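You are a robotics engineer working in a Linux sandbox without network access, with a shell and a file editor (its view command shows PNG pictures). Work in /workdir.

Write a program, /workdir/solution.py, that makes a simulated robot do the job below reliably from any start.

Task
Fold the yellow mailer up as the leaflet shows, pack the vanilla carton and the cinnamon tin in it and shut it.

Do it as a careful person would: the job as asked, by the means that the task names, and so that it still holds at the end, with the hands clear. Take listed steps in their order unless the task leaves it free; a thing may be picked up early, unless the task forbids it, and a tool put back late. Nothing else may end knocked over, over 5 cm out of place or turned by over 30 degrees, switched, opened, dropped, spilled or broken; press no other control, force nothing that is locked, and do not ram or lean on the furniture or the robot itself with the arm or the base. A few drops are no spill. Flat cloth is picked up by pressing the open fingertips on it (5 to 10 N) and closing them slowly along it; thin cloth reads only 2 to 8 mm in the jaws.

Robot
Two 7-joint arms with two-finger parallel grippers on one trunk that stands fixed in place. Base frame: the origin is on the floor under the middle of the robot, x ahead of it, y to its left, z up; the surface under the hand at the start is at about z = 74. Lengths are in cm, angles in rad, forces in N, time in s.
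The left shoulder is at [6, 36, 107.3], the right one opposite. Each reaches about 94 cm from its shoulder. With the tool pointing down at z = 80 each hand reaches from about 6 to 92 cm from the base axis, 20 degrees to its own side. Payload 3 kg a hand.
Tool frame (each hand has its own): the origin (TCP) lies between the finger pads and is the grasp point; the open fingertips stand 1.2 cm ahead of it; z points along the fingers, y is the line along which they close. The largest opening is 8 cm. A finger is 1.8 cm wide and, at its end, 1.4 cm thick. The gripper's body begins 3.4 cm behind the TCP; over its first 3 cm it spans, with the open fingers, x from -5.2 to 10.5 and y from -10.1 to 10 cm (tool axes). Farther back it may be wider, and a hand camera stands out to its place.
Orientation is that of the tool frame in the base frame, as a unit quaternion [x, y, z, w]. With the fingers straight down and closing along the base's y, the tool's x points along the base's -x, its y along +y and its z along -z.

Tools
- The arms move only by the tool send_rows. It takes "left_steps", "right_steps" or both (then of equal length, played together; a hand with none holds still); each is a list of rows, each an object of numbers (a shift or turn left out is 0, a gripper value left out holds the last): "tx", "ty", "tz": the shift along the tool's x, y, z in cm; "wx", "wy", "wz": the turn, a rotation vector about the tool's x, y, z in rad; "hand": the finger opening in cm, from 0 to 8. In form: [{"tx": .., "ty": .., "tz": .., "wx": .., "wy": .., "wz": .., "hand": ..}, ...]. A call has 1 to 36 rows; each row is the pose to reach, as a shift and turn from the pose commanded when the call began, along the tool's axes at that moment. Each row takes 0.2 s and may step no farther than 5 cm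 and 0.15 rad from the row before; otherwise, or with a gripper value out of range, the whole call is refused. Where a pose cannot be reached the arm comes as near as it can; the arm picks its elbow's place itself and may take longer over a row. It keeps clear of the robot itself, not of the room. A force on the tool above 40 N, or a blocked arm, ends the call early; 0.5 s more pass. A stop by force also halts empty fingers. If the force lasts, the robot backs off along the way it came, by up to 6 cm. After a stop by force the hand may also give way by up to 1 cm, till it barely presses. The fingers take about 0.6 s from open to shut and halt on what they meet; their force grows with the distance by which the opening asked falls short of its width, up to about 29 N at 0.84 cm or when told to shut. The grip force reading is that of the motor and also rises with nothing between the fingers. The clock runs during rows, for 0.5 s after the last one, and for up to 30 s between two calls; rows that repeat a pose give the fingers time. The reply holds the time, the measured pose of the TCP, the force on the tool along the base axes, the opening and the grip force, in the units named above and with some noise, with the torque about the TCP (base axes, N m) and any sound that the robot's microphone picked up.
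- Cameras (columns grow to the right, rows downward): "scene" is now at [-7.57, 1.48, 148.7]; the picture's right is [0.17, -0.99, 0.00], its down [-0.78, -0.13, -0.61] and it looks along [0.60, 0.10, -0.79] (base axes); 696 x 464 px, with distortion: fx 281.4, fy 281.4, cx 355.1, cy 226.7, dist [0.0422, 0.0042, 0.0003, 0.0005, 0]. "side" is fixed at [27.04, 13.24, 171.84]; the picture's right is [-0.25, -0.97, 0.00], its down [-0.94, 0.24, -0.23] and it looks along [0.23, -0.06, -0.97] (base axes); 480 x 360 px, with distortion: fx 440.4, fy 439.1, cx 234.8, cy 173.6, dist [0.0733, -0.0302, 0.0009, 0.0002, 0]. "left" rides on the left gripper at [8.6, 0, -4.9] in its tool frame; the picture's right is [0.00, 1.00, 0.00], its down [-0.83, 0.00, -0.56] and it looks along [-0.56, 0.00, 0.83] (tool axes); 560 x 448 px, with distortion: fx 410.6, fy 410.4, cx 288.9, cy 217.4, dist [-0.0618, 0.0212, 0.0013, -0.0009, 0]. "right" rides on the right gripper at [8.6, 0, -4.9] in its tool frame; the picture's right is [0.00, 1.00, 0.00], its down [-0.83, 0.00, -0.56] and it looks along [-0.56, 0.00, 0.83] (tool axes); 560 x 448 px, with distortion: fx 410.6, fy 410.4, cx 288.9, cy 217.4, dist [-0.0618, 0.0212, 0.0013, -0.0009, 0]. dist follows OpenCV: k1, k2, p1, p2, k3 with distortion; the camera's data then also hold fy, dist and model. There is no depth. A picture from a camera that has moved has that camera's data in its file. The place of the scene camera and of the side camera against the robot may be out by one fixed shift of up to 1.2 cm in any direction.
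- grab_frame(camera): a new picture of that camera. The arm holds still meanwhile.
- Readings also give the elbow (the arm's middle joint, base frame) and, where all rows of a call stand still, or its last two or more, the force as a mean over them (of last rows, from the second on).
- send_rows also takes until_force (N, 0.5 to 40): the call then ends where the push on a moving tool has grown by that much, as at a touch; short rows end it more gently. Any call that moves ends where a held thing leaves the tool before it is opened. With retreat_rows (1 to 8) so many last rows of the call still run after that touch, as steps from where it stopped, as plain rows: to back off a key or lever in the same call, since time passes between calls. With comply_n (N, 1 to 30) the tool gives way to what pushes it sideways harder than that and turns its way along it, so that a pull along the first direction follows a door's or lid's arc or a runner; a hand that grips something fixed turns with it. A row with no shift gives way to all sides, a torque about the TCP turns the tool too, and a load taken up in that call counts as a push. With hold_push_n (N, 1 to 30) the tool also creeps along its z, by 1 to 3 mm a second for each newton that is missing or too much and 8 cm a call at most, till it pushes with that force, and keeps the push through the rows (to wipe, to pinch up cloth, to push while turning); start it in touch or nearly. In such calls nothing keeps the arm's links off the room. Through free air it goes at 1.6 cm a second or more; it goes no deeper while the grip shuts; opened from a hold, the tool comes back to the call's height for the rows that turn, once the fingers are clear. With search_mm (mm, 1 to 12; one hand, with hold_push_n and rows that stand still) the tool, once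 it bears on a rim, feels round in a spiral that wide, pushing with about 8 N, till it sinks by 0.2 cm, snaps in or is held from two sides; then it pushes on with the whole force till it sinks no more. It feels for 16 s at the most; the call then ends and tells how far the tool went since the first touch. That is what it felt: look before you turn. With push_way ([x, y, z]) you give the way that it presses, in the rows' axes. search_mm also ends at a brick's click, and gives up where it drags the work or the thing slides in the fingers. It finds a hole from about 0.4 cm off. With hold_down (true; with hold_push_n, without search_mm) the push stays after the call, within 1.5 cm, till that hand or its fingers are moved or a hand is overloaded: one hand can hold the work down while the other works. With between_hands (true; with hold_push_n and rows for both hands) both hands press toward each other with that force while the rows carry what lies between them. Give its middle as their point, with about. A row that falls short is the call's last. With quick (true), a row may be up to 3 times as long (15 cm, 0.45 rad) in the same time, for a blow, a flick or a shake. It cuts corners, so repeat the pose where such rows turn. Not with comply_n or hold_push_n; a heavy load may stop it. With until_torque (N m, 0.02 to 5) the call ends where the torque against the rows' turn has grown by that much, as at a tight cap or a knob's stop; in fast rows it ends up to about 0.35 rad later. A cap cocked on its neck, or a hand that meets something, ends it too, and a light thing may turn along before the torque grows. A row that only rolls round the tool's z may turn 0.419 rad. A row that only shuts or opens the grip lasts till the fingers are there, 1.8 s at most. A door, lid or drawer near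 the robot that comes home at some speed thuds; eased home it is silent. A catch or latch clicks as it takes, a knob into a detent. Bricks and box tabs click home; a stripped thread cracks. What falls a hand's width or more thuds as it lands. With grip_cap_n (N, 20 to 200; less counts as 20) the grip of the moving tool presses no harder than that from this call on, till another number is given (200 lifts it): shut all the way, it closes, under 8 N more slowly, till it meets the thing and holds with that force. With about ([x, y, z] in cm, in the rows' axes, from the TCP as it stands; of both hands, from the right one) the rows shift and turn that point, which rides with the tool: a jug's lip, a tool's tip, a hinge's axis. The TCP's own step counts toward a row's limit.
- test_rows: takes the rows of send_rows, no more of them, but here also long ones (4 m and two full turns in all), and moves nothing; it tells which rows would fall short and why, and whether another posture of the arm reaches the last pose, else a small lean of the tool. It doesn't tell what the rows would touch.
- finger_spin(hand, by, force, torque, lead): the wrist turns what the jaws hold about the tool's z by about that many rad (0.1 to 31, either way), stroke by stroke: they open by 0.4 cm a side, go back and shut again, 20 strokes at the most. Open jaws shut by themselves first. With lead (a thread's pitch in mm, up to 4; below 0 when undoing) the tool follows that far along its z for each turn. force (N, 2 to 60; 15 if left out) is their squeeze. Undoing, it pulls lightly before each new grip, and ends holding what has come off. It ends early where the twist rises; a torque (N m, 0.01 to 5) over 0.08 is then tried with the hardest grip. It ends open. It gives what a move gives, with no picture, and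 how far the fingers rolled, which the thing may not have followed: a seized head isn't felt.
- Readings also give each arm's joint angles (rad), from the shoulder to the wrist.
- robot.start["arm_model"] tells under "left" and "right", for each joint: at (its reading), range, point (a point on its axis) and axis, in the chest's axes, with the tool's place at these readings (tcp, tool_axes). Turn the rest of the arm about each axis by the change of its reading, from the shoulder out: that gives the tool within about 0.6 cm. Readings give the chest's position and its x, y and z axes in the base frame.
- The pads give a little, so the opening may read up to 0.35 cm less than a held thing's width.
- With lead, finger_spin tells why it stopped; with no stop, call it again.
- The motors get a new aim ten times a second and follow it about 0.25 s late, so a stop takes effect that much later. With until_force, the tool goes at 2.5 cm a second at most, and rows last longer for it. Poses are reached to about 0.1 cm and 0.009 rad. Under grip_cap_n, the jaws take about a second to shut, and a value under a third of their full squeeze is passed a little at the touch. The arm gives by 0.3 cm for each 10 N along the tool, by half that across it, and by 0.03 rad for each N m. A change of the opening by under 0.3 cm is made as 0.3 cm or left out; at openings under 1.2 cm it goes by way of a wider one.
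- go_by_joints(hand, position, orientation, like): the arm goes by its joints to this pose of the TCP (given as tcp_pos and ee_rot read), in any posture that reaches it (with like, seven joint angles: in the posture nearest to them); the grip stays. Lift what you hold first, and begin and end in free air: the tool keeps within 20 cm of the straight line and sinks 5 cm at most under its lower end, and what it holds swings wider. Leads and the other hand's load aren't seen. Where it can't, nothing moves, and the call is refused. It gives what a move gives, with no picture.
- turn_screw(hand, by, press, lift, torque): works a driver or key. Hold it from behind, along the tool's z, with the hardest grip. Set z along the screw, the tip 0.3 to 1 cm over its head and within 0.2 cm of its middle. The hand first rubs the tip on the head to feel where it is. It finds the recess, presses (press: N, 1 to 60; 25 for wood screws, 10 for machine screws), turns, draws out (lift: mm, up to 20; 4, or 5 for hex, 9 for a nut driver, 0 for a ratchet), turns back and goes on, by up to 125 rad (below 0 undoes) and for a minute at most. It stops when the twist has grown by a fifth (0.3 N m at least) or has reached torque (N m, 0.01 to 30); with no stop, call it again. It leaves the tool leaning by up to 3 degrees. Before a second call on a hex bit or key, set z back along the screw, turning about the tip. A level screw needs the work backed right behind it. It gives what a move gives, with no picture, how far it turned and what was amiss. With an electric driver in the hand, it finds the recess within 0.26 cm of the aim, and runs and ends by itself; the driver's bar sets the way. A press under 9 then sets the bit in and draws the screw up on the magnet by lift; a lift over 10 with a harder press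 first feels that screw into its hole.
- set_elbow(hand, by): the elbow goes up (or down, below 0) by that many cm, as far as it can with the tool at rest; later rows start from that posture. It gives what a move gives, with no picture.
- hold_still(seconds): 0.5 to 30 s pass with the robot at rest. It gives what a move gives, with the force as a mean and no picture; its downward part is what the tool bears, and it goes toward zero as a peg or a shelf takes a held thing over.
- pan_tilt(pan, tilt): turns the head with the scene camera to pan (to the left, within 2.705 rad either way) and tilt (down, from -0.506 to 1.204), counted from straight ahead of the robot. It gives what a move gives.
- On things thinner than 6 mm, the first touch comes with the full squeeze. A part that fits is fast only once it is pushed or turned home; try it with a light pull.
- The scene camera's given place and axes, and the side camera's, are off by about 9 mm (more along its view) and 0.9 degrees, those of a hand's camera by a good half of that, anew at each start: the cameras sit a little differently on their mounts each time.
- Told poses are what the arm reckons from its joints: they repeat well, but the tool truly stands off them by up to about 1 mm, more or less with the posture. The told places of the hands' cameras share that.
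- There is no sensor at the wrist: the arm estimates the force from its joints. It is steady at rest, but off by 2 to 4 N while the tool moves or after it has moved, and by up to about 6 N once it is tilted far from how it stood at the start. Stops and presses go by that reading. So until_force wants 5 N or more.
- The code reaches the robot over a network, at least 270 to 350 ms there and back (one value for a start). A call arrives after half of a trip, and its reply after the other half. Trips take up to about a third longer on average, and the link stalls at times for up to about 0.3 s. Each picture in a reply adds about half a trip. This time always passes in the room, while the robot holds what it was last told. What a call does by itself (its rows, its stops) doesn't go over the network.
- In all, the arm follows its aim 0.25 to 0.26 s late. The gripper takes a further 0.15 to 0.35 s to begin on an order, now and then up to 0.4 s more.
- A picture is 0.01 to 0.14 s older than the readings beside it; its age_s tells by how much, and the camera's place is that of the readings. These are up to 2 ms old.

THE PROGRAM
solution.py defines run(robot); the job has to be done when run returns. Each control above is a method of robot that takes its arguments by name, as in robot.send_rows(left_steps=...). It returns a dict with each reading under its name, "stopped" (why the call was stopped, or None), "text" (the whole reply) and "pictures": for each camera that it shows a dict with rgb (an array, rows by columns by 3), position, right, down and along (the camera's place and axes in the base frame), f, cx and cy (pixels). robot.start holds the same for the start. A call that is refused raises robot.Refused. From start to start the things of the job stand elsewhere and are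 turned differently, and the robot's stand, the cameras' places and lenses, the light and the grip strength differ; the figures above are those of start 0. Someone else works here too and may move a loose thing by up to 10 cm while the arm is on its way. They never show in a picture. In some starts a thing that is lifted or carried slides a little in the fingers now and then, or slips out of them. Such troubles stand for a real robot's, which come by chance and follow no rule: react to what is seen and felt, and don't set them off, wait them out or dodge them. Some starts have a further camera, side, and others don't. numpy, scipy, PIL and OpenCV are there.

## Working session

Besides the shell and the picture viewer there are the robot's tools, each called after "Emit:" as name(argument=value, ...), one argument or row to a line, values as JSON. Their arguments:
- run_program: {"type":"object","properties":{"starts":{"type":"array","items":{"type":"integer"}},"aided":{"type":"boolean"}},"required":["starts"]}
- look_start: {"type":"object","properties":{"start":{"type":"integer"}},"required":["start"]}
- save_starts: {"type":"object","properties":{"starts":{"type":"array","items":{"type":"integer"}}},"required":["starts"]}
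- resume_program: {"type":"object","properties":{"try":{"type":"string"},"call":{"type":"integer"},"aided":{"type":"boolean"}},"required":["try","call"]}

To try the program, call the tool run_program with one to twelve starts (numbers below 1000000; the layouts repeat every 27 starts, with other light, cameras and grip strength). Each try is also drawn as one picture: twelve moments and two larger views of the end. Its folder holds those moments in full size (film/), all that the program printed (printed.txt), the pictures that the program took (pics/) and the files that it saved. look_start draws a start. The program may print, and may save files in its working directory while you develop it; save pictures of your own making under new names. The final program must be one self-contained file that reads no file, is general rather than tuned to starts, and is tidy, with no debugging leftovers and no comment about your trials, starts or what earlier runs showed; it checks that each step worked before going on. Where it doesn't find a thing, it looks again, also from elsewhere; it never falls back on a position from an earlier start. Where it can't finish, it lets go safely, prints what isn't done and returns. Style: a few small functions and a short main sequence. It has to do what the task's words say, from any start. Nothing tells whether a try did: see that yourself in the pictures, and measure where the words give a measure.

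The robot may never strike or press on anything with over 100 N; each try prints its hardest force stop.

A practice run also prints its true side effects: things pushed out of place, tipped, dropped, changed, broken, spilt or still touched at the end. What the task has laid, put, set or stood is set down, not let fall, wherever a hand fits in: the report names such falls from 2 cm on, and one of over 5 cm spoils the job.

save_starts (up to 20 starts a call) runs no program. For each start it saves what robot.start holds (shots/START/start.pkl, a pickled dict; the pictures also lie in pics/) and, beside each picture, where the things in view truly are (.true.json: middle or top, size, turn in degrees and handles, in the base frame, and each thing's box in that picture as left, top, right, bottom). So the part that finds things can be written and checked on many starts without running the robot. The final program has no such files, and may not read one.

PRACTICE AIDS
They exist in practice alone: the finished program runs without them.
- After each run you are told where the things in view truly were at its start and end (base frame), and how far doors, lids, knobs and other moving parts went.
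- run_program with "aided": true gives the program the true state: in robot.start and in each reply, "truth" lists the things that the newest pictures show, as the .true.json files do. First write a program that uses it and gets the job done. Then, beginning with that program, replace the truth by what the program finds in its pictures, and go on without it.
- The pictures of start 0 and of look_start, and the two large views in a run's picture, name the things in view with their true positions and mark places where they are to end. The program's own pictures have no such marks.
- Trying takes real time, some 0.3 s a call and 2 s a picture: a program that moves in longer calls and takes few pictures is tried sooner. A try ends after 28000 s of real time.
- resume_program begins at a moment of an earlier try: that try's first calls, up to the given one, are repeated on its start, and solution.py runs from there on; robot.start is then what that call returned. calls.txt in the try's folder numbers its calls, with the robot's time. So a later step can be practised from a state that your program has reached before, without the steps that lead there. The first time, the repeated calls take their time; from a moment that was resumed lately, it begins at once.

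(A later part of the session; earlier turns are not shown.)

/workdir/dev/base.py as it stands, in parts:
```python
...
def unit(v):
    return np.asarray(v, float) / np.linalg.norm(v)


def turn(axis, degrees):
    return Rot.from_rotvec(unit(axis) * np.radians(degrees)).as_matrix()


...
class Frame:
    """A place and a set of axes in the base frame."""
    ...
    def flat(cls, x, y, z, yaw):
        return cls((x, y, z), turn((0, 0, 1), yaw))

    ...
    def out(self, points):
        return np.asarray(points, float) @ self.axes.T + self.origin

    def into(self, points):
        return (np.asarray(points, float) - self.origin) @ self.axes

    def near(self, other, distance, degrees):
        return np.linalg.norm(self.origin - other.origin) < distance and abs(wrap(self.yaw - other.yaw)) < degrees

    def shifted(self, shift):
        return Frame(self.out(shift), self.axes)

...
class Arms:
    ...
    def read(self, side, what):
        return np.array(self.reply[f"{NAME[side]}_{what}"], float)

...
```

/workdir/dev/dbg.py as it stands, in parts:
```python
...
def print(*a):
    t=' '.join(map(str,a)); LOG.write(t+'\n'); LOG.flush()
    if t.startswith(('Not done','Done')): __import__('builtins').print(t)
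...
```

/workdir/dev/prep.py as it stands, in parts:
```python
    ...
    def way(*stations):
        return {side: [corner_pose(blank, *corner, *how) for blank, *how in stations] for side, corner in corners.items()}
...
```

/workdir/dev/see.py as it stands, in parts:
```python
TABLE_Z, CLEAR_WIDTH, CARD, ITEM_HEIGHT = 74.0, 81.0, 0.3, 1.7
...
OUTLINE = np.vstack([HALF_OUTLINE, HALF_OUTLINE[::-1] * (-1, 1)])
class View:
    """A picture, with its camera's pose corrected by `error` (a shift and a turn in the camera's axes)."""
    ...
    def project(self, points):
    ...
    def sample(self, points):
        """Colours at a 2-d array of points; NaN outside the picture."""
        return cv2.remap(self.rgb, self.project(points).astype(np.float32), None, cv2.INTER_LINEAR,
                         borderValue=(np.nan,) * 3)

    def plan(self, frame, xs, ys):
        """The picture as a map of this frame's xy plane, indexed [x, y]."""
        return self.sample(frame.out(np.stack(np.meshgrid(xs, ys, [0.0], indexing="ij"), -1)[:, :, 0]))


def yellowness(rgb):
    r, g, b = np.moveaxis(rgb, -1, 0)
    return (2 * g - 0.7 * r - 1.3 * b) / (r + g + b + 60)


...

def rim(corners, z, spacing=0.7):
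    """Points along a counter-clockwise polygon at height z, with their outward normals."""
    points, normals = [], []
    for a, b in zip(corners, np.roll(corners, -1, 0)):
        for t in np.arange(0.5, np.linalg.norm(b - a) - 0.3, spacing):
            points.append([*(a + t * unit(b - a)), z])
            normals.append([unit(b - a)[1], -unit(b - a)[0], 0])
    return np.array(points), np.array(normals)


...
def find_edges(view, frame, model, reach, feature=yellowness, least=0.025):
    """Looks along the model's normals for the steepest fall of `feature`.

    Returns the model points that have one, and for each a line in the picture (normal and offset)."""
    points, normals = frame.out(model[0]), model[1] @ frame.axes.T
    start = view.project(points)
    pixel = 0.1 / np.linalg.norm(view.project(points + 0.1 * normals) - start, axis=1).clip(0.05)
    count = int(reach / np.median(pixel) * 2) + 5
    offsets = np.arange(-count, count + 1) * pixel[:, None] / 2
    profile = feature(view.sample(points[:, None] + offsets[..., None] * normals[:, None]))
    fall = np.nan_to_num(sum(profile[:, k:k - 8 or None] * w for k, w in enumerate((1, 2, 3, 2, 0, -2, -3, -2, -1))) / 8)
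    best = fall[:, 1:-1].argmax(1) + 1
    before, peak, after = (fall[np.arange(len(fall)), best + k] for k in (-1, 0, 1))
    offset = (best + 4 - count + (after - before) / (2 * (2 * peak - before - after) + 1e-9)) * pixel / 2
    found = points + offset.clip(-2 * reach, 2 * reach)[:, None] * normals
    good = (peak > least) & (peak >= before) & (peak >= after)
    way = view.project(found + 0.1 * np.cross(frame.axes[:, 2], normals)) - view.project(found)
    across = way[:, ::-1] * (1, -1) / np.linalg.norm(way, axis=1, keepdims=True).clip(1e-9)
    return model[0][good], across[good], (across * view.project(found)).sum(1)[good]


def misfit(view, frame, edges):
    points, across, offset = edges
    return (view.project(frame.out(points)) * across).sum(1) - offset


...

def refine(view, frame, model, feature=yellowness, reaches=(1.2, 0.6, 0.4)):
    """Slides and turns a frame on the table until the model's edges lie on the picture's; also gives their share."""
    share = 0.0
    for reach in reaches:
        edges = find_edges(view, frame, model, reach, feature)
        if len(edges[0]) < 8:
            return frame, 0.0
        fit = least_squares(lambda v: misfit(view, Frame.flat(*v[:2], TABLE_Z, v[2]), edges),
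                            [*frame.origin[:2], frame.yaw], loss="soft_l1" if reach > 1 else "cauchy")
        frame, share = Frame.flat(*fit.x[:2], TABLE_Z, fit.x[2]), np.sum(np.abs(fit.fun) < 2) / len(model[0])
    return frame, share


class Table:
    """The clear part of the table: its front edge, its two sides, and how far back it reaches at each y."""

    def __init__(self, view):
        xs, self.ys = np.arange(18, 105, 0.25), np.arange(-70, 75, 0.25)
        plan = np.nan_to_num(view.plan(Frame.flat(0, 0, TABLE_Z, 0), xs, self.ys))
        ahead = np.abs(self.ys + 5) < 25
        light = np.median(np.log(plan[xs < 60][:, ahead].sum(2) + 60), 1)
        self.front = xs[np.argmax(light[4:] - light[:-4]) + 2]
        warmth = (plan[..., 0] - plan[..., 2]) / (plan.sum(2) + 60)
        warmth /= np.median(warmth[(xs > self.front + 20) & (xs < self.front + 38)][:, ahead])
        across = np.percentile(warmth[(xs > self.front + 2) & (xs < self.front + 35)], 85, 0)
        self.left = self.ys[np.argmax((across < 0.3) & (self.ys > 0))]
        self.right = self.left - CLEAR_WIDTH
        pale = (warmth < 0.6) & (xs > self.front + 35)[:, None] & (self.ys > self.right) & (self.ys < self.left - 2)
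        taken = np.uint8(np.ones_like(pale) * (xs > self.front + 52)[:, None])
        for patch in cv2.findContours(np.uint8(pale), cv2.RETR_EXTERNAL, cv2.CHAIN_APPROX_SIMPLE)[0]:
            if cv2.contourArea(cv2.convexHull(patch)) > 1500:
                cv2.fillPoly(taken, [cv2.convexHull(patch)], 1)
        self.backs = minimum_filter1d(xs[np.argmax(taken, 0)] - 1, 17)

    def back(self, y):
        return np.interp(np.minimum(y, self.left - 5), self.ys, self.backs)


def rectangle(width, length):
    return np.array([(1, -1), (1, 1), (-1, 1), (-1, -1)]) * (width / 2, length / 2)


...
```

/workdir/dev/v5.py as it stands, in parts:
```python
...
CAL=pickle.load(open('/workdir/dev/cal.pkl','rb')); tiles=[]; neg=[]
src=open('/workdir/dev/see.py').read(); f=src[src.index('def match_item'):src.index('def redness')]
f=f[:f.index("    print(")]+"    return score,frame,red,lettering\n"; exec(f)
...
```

View /tmp/v.png

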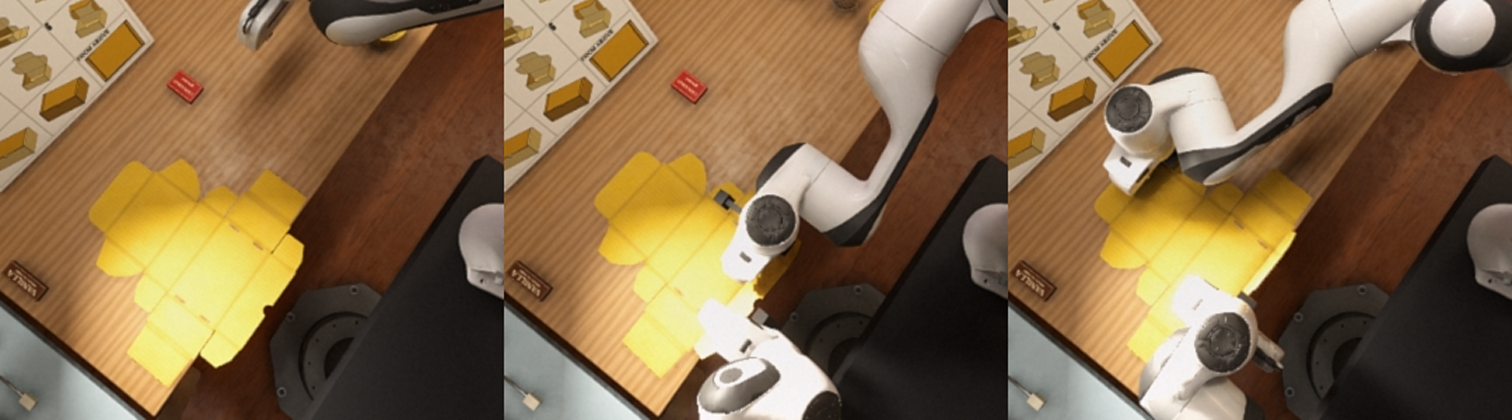

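```bash
cd /workdir; f(){ sed -E 's/; the commanded.*//; s/stopped in //; s/\(the readings.*//' | cut -c1-190; }; for s in 57 62 73 77; do echo == $s; awk '/ tray /{p=1} / around /{exit} p' runs/052_start$s/log.txt | f | cut -c1-150; done; grep -H "   pick" runs/052_start*/log.txt | grep -vE " (2\.[89]|4\.[12])[0-9]*$"; for s in 56 61; do echo == $s; awk '/ around /{p=1} p' runs/052_start$s/log.txt | f | grep -vE "wing3|wide|wings|off|shut2"| cut -c1-110; done
```

```text
== 57
547 tray err -0.10 1.70 yaw 3.0  L 1,1,0 2.94 R -1,0,-2 7.99 
   item vanilla carton 0.51 0.2 0.065 [71.8  25.23 74.  ] 88.0
   pick vanilla carton -92.0 0.0 2.89
569 lowered 51.7 -2.0 74.1 y-87 t0 liw=79 low=47 L 0,0,12 2.89 R 0,0,0 7.99  [vanilla 50.4 0.9 76.1 y-180 t7]
580 packed 51.7 -2.0 74.1 y-87 t0  L 0,0,-1 3.83 R -1,2,0 7.99  [vanilla 50.5 1.1 75.1 y-178 t0]
   item cinnamon tin 0.77 0.46 0.046 [ 71.78 -25.    74.  ] 90.0
  ! 588.4  ["row 4 (right hand): the force on the tool changed by as much as was asked
   pick cinnamon tin -90.0 0.0 7.99
Not done: no grip
== 62
492 tray err -0.30 1.20 yaw 2.0  L 0,1,-1 3.04 R 0,-1,-1 8.01 
   item vanilla carton 0.62 0.18 0.069 [71.96 21.89 74.  ] 88.0
   pick vanilla carton -92.0 0.0 2.87
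  ! 505.1  ['row 4 (left hand): the held thing left the tool
512 lowered 51.2 -1.7 74.1 y-88 t0  L -1,1,2 0.0 R 0,0,0 8.01 
522 packed 51.2 -1.7 74.1 y-88 t0  L -1,2,1 1.01 R 0,0,-1 8.01 
   item cinnamon tin 0.81 0.47 0.046 [ 71.85 -25.22  74.  ] 88.0
   pick cinnamon tin -92.0 0.0 4.13
541 lowered 51.2 -1.7 74.1 y-88 t0  L 1,0,1 1.01 R 1,-1,-1 4.13  [cinnamo 50.1 -5.1 75.6 y0 t6]
550 packed 51.2 -1.7 74.1 y-88 t0  L 1,0,0 1.01 R 0,-2,0 5.14 
== 73
556 tray err 2.30 0.30 yaw 9.0  L 0,1,0 3.04 R 1,-1,-2 7.98 
   item vanilla carton 0.63 0.2 0.063 [71.64 25.08 74.  ] 88.0
   pick vanilla carton -92.0 0.0 2.91
  ! 576.1  ['row 8 (left hand): the force on the tool passed its limit at 50 N 
576 lowered 50.2 -4.1 74.1 y-81 t0 lfe=93 liw=76 low=56 lwt=35 row=51 L 1,0,6 2.92 R 1,0,-1 7.98  [vanilla 50.5 0.4 80.8 y2 t21]
  ! 577.8  ['row 2 (left hand): the force on the tool passed its limit at 50 N 
586 packed 49.9 -1.9 74.1 y-81 t0  L -1,0,0 3.92 R 0,-1,-1 7.98  [vanilla 49.0 1.1 75.1 y18 t0]
   item cinnamon tin 0.77 0.46 0.042 [ 68.51 -24.96  74.  ] 90.0
   pick cinnamon tin -90.0 0.0 4.15
605 lowered 49.9 -1.9 74.1 y-81 t0 bw=67.3 fw=52.3 lfe=86 liw=66 low=47 riw=84 L 0,0,2 3.92 R -3,2,22 4.15  [cinnamo 50.0 -4.9 76.5 y0 t8]
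616 packed 49.9 -1.9 74.1 y-81 t0 riw=59 row=46 L 0,0,0 3.92 R 0,0,-2 5.14  [cinnamo 50.0 -5.0 75.1 y0 t0]
== 77
562 tray err 0.00 2.40 yaw 3.0  L -1,0,1 2.89 R -2,2,1 8.0 
   item vanilla carton 0.64 0.2 0.066 [66.52 25.08 74.  ] 90.0
   pick vanilla carton -90.0 0.0 2.89
582 lowered 52.4 -2.0 74.1 y-87 t0 liw=79 low=46 L -1,1,16 2.89 R -1,1,0 8.0  [vanilla 50.6 1.0 76.2 y0 t7]
592 packed 52.4 -2.0 74.1 y-87 t0  L -1,0,1 3.89 R -1,2,0 8.0  [vanilla 51.2 0.9 75.1 y3 t0]
   item cinnamon tin 0.75 0.46 0.046 [ 66.81 -25.03  74.  ] 90.0
   pick cinnamon tin -90.0 0.0 4.14
  ! 606.5  ['row 9 (right hand): the held thing left the tool
613 lowered 52.4 -2.0 74.1 y-87 t0 liw=66 riw=76 row=44 rwt=38 L -1,-1,2 3.89 R 0,3,13 0.0  [cinnamo 57.1 -24.9 74.8 y173 t0]
623 packed 52.4 -2.1 74.1 y-87 t0 riw=64 rwt=45 L -1,0,0 3.89 R -2,1,2 1.0 
runs/052_start54/log.txt:   pick vanilla carton 174.0 0 8.01
runs/052_start57/log.txt:   pick cinnamon tin -90.0 0.0 7.99
runs/052_start62/log.txt:   pick vanilla carton -96.0 0 0.0
== 56
659 around err -0.10 0.05 yaw 0.0  L 0,0,-1 3.89 R -2,0,0 8.0 
663 taken err -0.10 0.05 yaw 0.0  L 0,0,-1 3.89 R -2,0,0 0.29 
700 tuck2 49.3 -1.7 74.3 y-87 t2 bw=88.3 l=12 llw=102 tf=60 L 11,3,12 5.86 R -10,-3,0 0.32 
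704 tuck3 49.7 -1.9 74.1 y-90 t0 bw=90.3 l=2 tf=30 L 0,0,0 3.97 R 0,-1,1 0.29 
718 up err -0.10 -0.05 yaw 0.0  L 0,0,-1 3.97 R -2,1,-1 8.0 
734 around err -0.10 -0.05 yaw 0.0  L -2,-1,1 7.97 R 0,-1,0 8.0 
739 taken err -0.10 0.05 yaw 0.0  L -2,-1,1 0.29 R 0,-1,0 8.0 
774 up err 0.00 0.05 yaw 0.0  L 0,1,-3 7.97 R 0,0,0 3.19 
791 press 49.8 -2.0 74.1 y-90 t0 riw=85 rwt=95 L -1,1,-1 7.97 R -1,2,18 5.97 
801 shut1 49.8 -2.0 74.1 y-90 t0 l=20 tf=111 L -2,3,8 4.26 R -1,2,17 5.97 
809 shut4 49.8 -2.0 74.1 y-90 t0 l=64 L 0,1,4 5.05 R -1,2,17 6.0 
820 shut6 49.6 -2.0 74.1 y-90 t0 l=90 tf=90 L -1,1,2 7.51 R -1,1,-1 5.97 
828 end 49.6 -2.0 74.2 y-90 t0  L 1,1,0 7.51 R 0,0,1 5.97 
== 61
558 around err -0.15 0.00 yaw 0.8 liw=66 low=47 L -2,1,3 3.89 R 0,0,-1 7.99 
562 taken err -0.15 0.10 yaw -0.2  L -2,1,3 3.89 R 0,0,-1 0.3 
598 tuck2 49.6 -0.4 74.3 y-87 t2 bw=87.8 l=13 llw=102 low=42 tf=61 L 11,3,14 5.96 R -8,-2,2 0.3 
602 tuck3 50.0 -0.7 74.2 y-89 t0 bw=89.8 l=2 L -1,0,2 4.0 R 0,0,1 0.3 
614 up err -0.05 0.00 yaw -0.2 tf=30 L -1,0,2 4.0 R 0,1,-1 7.99 
632 around err -0.05 0.00 yaw -0.2  L -2,0,2 7.99 R 0,1,-1 7.99 
636 taken err -0.15 0.10 yaw -0.2  L -2,0,2 0.3 R 0,1,-1 7.99 
665 up err -0.15 0.00 yaw -0.2  L -2,-1,3 7.99 R 0,0,-1 3.26 
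682 press 50.0 -0.6 74.1 y-89 t0 rwt=89 L -1,-1,2 7.99 R 2,1,16 6.03 
692 shut1 50.0 -0.6 74.1 y-89 t0 bw=90.4 l=20 riw=86 rwt=95 tf=110 L -2,2,10 4.25 R 2,2,16 6.03 
700 shut4 50.0 -0.6 74.1 y-89 t0 l=65 tf=114 L -3,-2,5 5.0 R 2,2,16 6.03 
711 shut6 50.0 -0.6 74.1 y-89 t0 l=88 tf=91 L -4,-1,3 7.55 R 2,1,0 6.03 
719 end 50.0 -0.6 74.1 y-89 t0  L -1,0,1 7.55 R 1,2,0 6.03 
```

```bash
cd /workdir
cat dev/vt.py | head -30; cat > dev/v6.py <<'E'
import sys,pickle,glob
for f in ('base','see'): exec(open(f'/workdir/dev/{f}.py').read())
def load(run,name):
    p=pickle.load(open(f'/workdir/runs/{run}/{name}.pkl','rb')); e=pickle.load(open(f'/workdir/runs/{run}/errors.pkl','rb'))
    T=p['truth']; T=T if isinstance(T,list) else T['things']; m=[t for t in T if t['name']=='yellow mailer'][0]
    return View(p,e['scene']),Frame.flat(*m['centre'][:2],74,m['yaw'])
def crop(v,f,pts=None,feature=None,k=5):
    c=v.project(f.out([0,2,7])).astype(int); im=v.picture['rgb'][...,::-1] if feature is None else np.dstack([np.uint8((feature(v.rgb)*600+40).clip(0,255))]*3)
    im=cv2.resize(im[c[1]-45:c[1]+40,c[0]-50:c[0]+50],None,fx=k,fy=k,interpolation=cv2.INTER_CUBIC)
    for q in [] if pts is None else v.project(f.out(pts)): cv2.circle(im,tuple(np.int32((q-c+(50,45)+.5)*k)),1,(255,0,0),-1)
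    return im
E
python3 - <<'E'
exec(open('/workdir/dev/v6.py').read())
pts=np.vstack([rim(rectangle(17.94,11.08),z,1.5)[0] for z in (0,6.18)])
R=[[crop(*load('052_start56',n),p,f,4) for n in ('tray','packed','wing2','end')] for p,f in ((pts,None),(None,yellowness))]
cv2.imwrite('/tmp/v.png',np.vstack([np.hstack(r) for r in R]))
E
```

```text
import sys,pickle,json,glob,time; sys.path.insert(0,'/workdir/dev')
for f in ('base','see'): exec(open(f'/workdir/dev/{f}.py').read())
def truth(s):
    T={}
    for f in glob.glob(f'/workdir/shots/{s}/pics/*.true.json'):
        j=json.load(open(f)); j=j if isinstance(j,list) else j['things']
        for t in j: T[t['name']]=t
    return T
def start(s): return pickle.load(open(f'/workdir/shots/{s}/start.pkl','rb'))
wrap=lambda a,p=360:(a+p/2)%p-p/2
LOOKS=(28,31,33,35,38,40,43,46,49,51,53,27)
def looks(s,keys=('left-20','left50','left120','right-20','right50','right120')):
    D=pickle.load(open(f'/workdir/runs/047_start{s}/looks.pkl','rb')); E={c:np.zeros(6) for c in ('scene','left','right')}
    V={k:View(p,E[re.match('scene|left|right',k)[0]]) for k,p in D.items() if k!='truth'}
    f,q=calibrate([V[k] for k in ('scene',)+keys],list(E.values())); return D,V,E,f,q
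```

View /tmp/v.png

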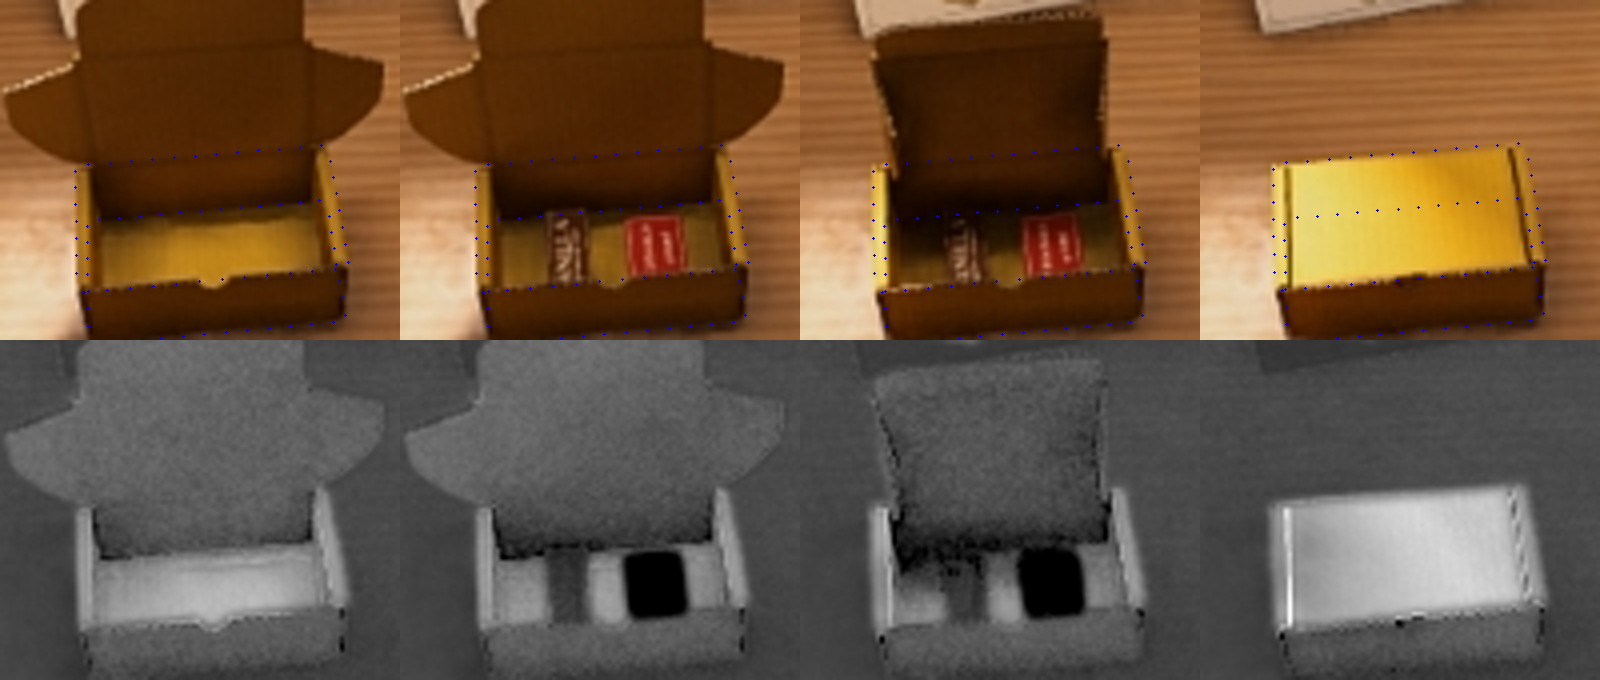

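```bash
cd /workdir; python3 - <<'E'
def sub(f,a,b,n=1):
    s=open(f).read(); assert s.count(a)>=1,(f,a); open(f,'w').write(s.replace(a,b) if n==0 else s.replace(a,b,n))
def between(f,a,b,new):
    s=open(f).read(); i=s.index(a); j=s.index(b,i) if b else len(s); open(f,'w').write(s[:i]+new+s[j:])
# ---- vision
S='dev/see.py'
between(S,'def rim(','    points, normals = frame.out(model[0])','''def border(feature, corners, z, closed=False):
    """A model edge: points along a line at height z, normals to its right, and the feature that falls that way."""
    corners = np.array([*corners, *corners[:closed]], float)
    points, normals = [], []
    for a, b in zip(corners, corners[1:]):
        for t in np.arange(0.5, np.linalg.norm(b - a) - 0.3, 0.7):
            points.append([*(a + t * unit(b - a)), z])
            normals.append([unit(b - a)[1], -unit(b - a)[0], 0])
    return np.array(points), np.array(normals), feature


BLANK_RIM = border(yellowness, OUTLINE, CARD, closed=True)
BOX_EDGES = (border(darkness, [(-8.5, -5.54), (8.5, -5.54)], 0), border(darkness, [(8, -5.54), (-8, -5.54)], 6.04),
             border(yellowness, [(8.97, -5), (8.97, 5)], 6.1), border(yellowness, [(-8.97, 5), (-8.97, -5)], 6.1))
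LID_HINGE = border(yellowness, [(7.5, 5.54), (-7.5, 5.54)], 6.1)


def find_edges(view, frame, model, reach, least=0.025):
    """Looks along the model's normals for the steepest fall of its feature.

    Returns the model points that have one, and for each a line in the picture (normal and offset)."""
''')
sub(S,'profile = feature(view.sample(','profile = model[2](view.sample(')
between(S,'def refine(','class Table','''def refine(view, frame, *models):
    """Slides and turns a frame on the table until the models' edges lie on the picture's; also gives their share."""
    for reach in (1.2, 0.6, 0.4):
        edges = [np.concatenate(part) for part in zip(*(find_edges(view, frame, model, reach) for model in models))]
        if len(edges[0]) < 8:
            return frame, 0.0
        fit = least_squares(lambda v: misfit(view, Frame.flat(*v[:2], TABLE_Z, v[2]), edges),
                            [*frame.origin[:2], frame.yaw], loss="soft_l1" if reach > 1 else "cauchy")
        frame = Frame.flat(*fit.x[:2], TABLE_Z, fit.x[2])
    return frame, np.sum(np.abs(fit.fun) < 1) / sum(len(model[0]) for model in models)


def match_box(view, near):
    """The folded box, sought within 12 cm and 45 degrees of where it was left; also gives the share of edges seen."""
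    places = near.origin + [(x, y, 0) for x, y in product(np.arange(-12, 12.1, 0.5), repeat=2)]
    fits = []
    for yaw in near.yaw + np.arange(-45, 46, 5):
        axes, score = turn((0, 0, 1), yaw), 0
        for points, normals, feature in BOX_EDGES:
            inside, outside = (feature(view.sample(places[:, None] + (points + way * normals)[::2] @ axes.T)) for way in (-0.5, 0.5))
            score += np.nan_to_num(inside - outside).clip(-0.06, 0.06).mean(1)
        fits.append((score.max(), *places[score.argmax()], yaw))
    return refine(view, Frame.flat(*max(fits)[1:]), *BOX_EDGES)


def floor_cover(view, box, side):
    """The share of one half of the box's floor that is hidden by something not yellow."""
    floor = yellowness(view.plan(box.shifted((0, 0, 2)), side * np.arange(-6.5, 6.6, 0.25), np.arange(-1.2, 1.3, 0.25)))
    return np.mean(floor[len(floor) // 2:] < 0.55 * np.percentile(floor, 90))


''')
E
python3 - <<'E'
exec(open('/workdir/dev/v6.py').read())
import time
for run in ('052_start56','052_start61','052_start64'):
  for n in ('tray','packed','wing1','wing2','end'):
    try: v,f=load(run,n)
    except Exception: continue
    t=time.time(); g,sh=match_box(v,Frame.flat(*(f.origin+(5,-7,0)),f.yaw+12)); print(run,n,g.into(f.origin)[:2].round(2),round(f.yaw-g.yaw,1),'share %.2f'%sh,'cover %.2f %.2f'%(floor_cover(v,g,-1),floor_cover(v,g,1)),'lid %.2f %.2f'%(refine(v,g,*BOX_EDGES,LID_HINGE)[1],len(find_edges(v,g,LID_HINGE,0.5)[0])/len(LID_HINGE[0])),'%.1fs'%(time.time()-t))
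E
```

```text
052_start56 tray [-0.05 -0.11] -0.3 share 0.89 cover 0.00 0.00 lid 0.69 0.00 0.3s
052_start56 packed [-0.05 -0.05] 0.2 share 0.86 cover 0.43 0.69 lid 0.67 0.00 0.3s
052_start56 wing1 [-0.   -0.08] -0.3 share 0.88 cover 0.55 0.73 lid 0.67 0.00 0.3s
052_start56 wing2 [ 0.07 -0.03] -0.2 share 0.88 cover 0.50 0.72 lid 0.69 0.00 0.3s
052_start56 end [ 0.04 -0.07] -0.5 share 0.93 cover 0.00 0.00 lid 0.95 1.00 0.3s
052_start61 tray [3.25 0.5 ] 5.2 share 0.43 cover 0.00 0.00 lid 0.35 0.14 0.3s
052_start61 packed [-0.01 -0.01] 2.0 share 0.39 cover 0.40 0.70 lid 0.42 0.05 0.3s
052_start61 wing1 [4.02 0.68] 2.6 share 0.42 cover 0.46 0.92 lid 0.39 0.29 0.3s
052_start61 wing2 [ 0.01 -0.19] -0.4 share 0.53 cover 0.46 0.73 lid 0.41 0.00 0.3s
052_start61 end [4.   0.86] 3.5 share 0.47 cover 0.00 0.00 lid 0.54 0.19 0.3s
052_start64 tray [ 3.19 -0.3 ] -0.3 share 0.62 cover 0.00 0.00 lid 0.51 0.14 0.3s
052_start64 packed [3.26 3.4 ] 0.6 share 0.41 cover 0.01 0.03 lid 0.32 0.00 0.3s
052_start64 wing1 [3.3  3.39] 0.4 share 0.41 cover 0.27 0.00 lid 0.32 0.00 0.3s
052_start64 wing2 [3.9  2.18] 0.2 share 0.45 cover 0.17 0.15 lid 0.33 0.00 0.3s
052_start64 end [ 7.02 -3.36] 21.8 share 0.20 cover 0.28 0.00 lid 0.18 0.00 0.3s
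```

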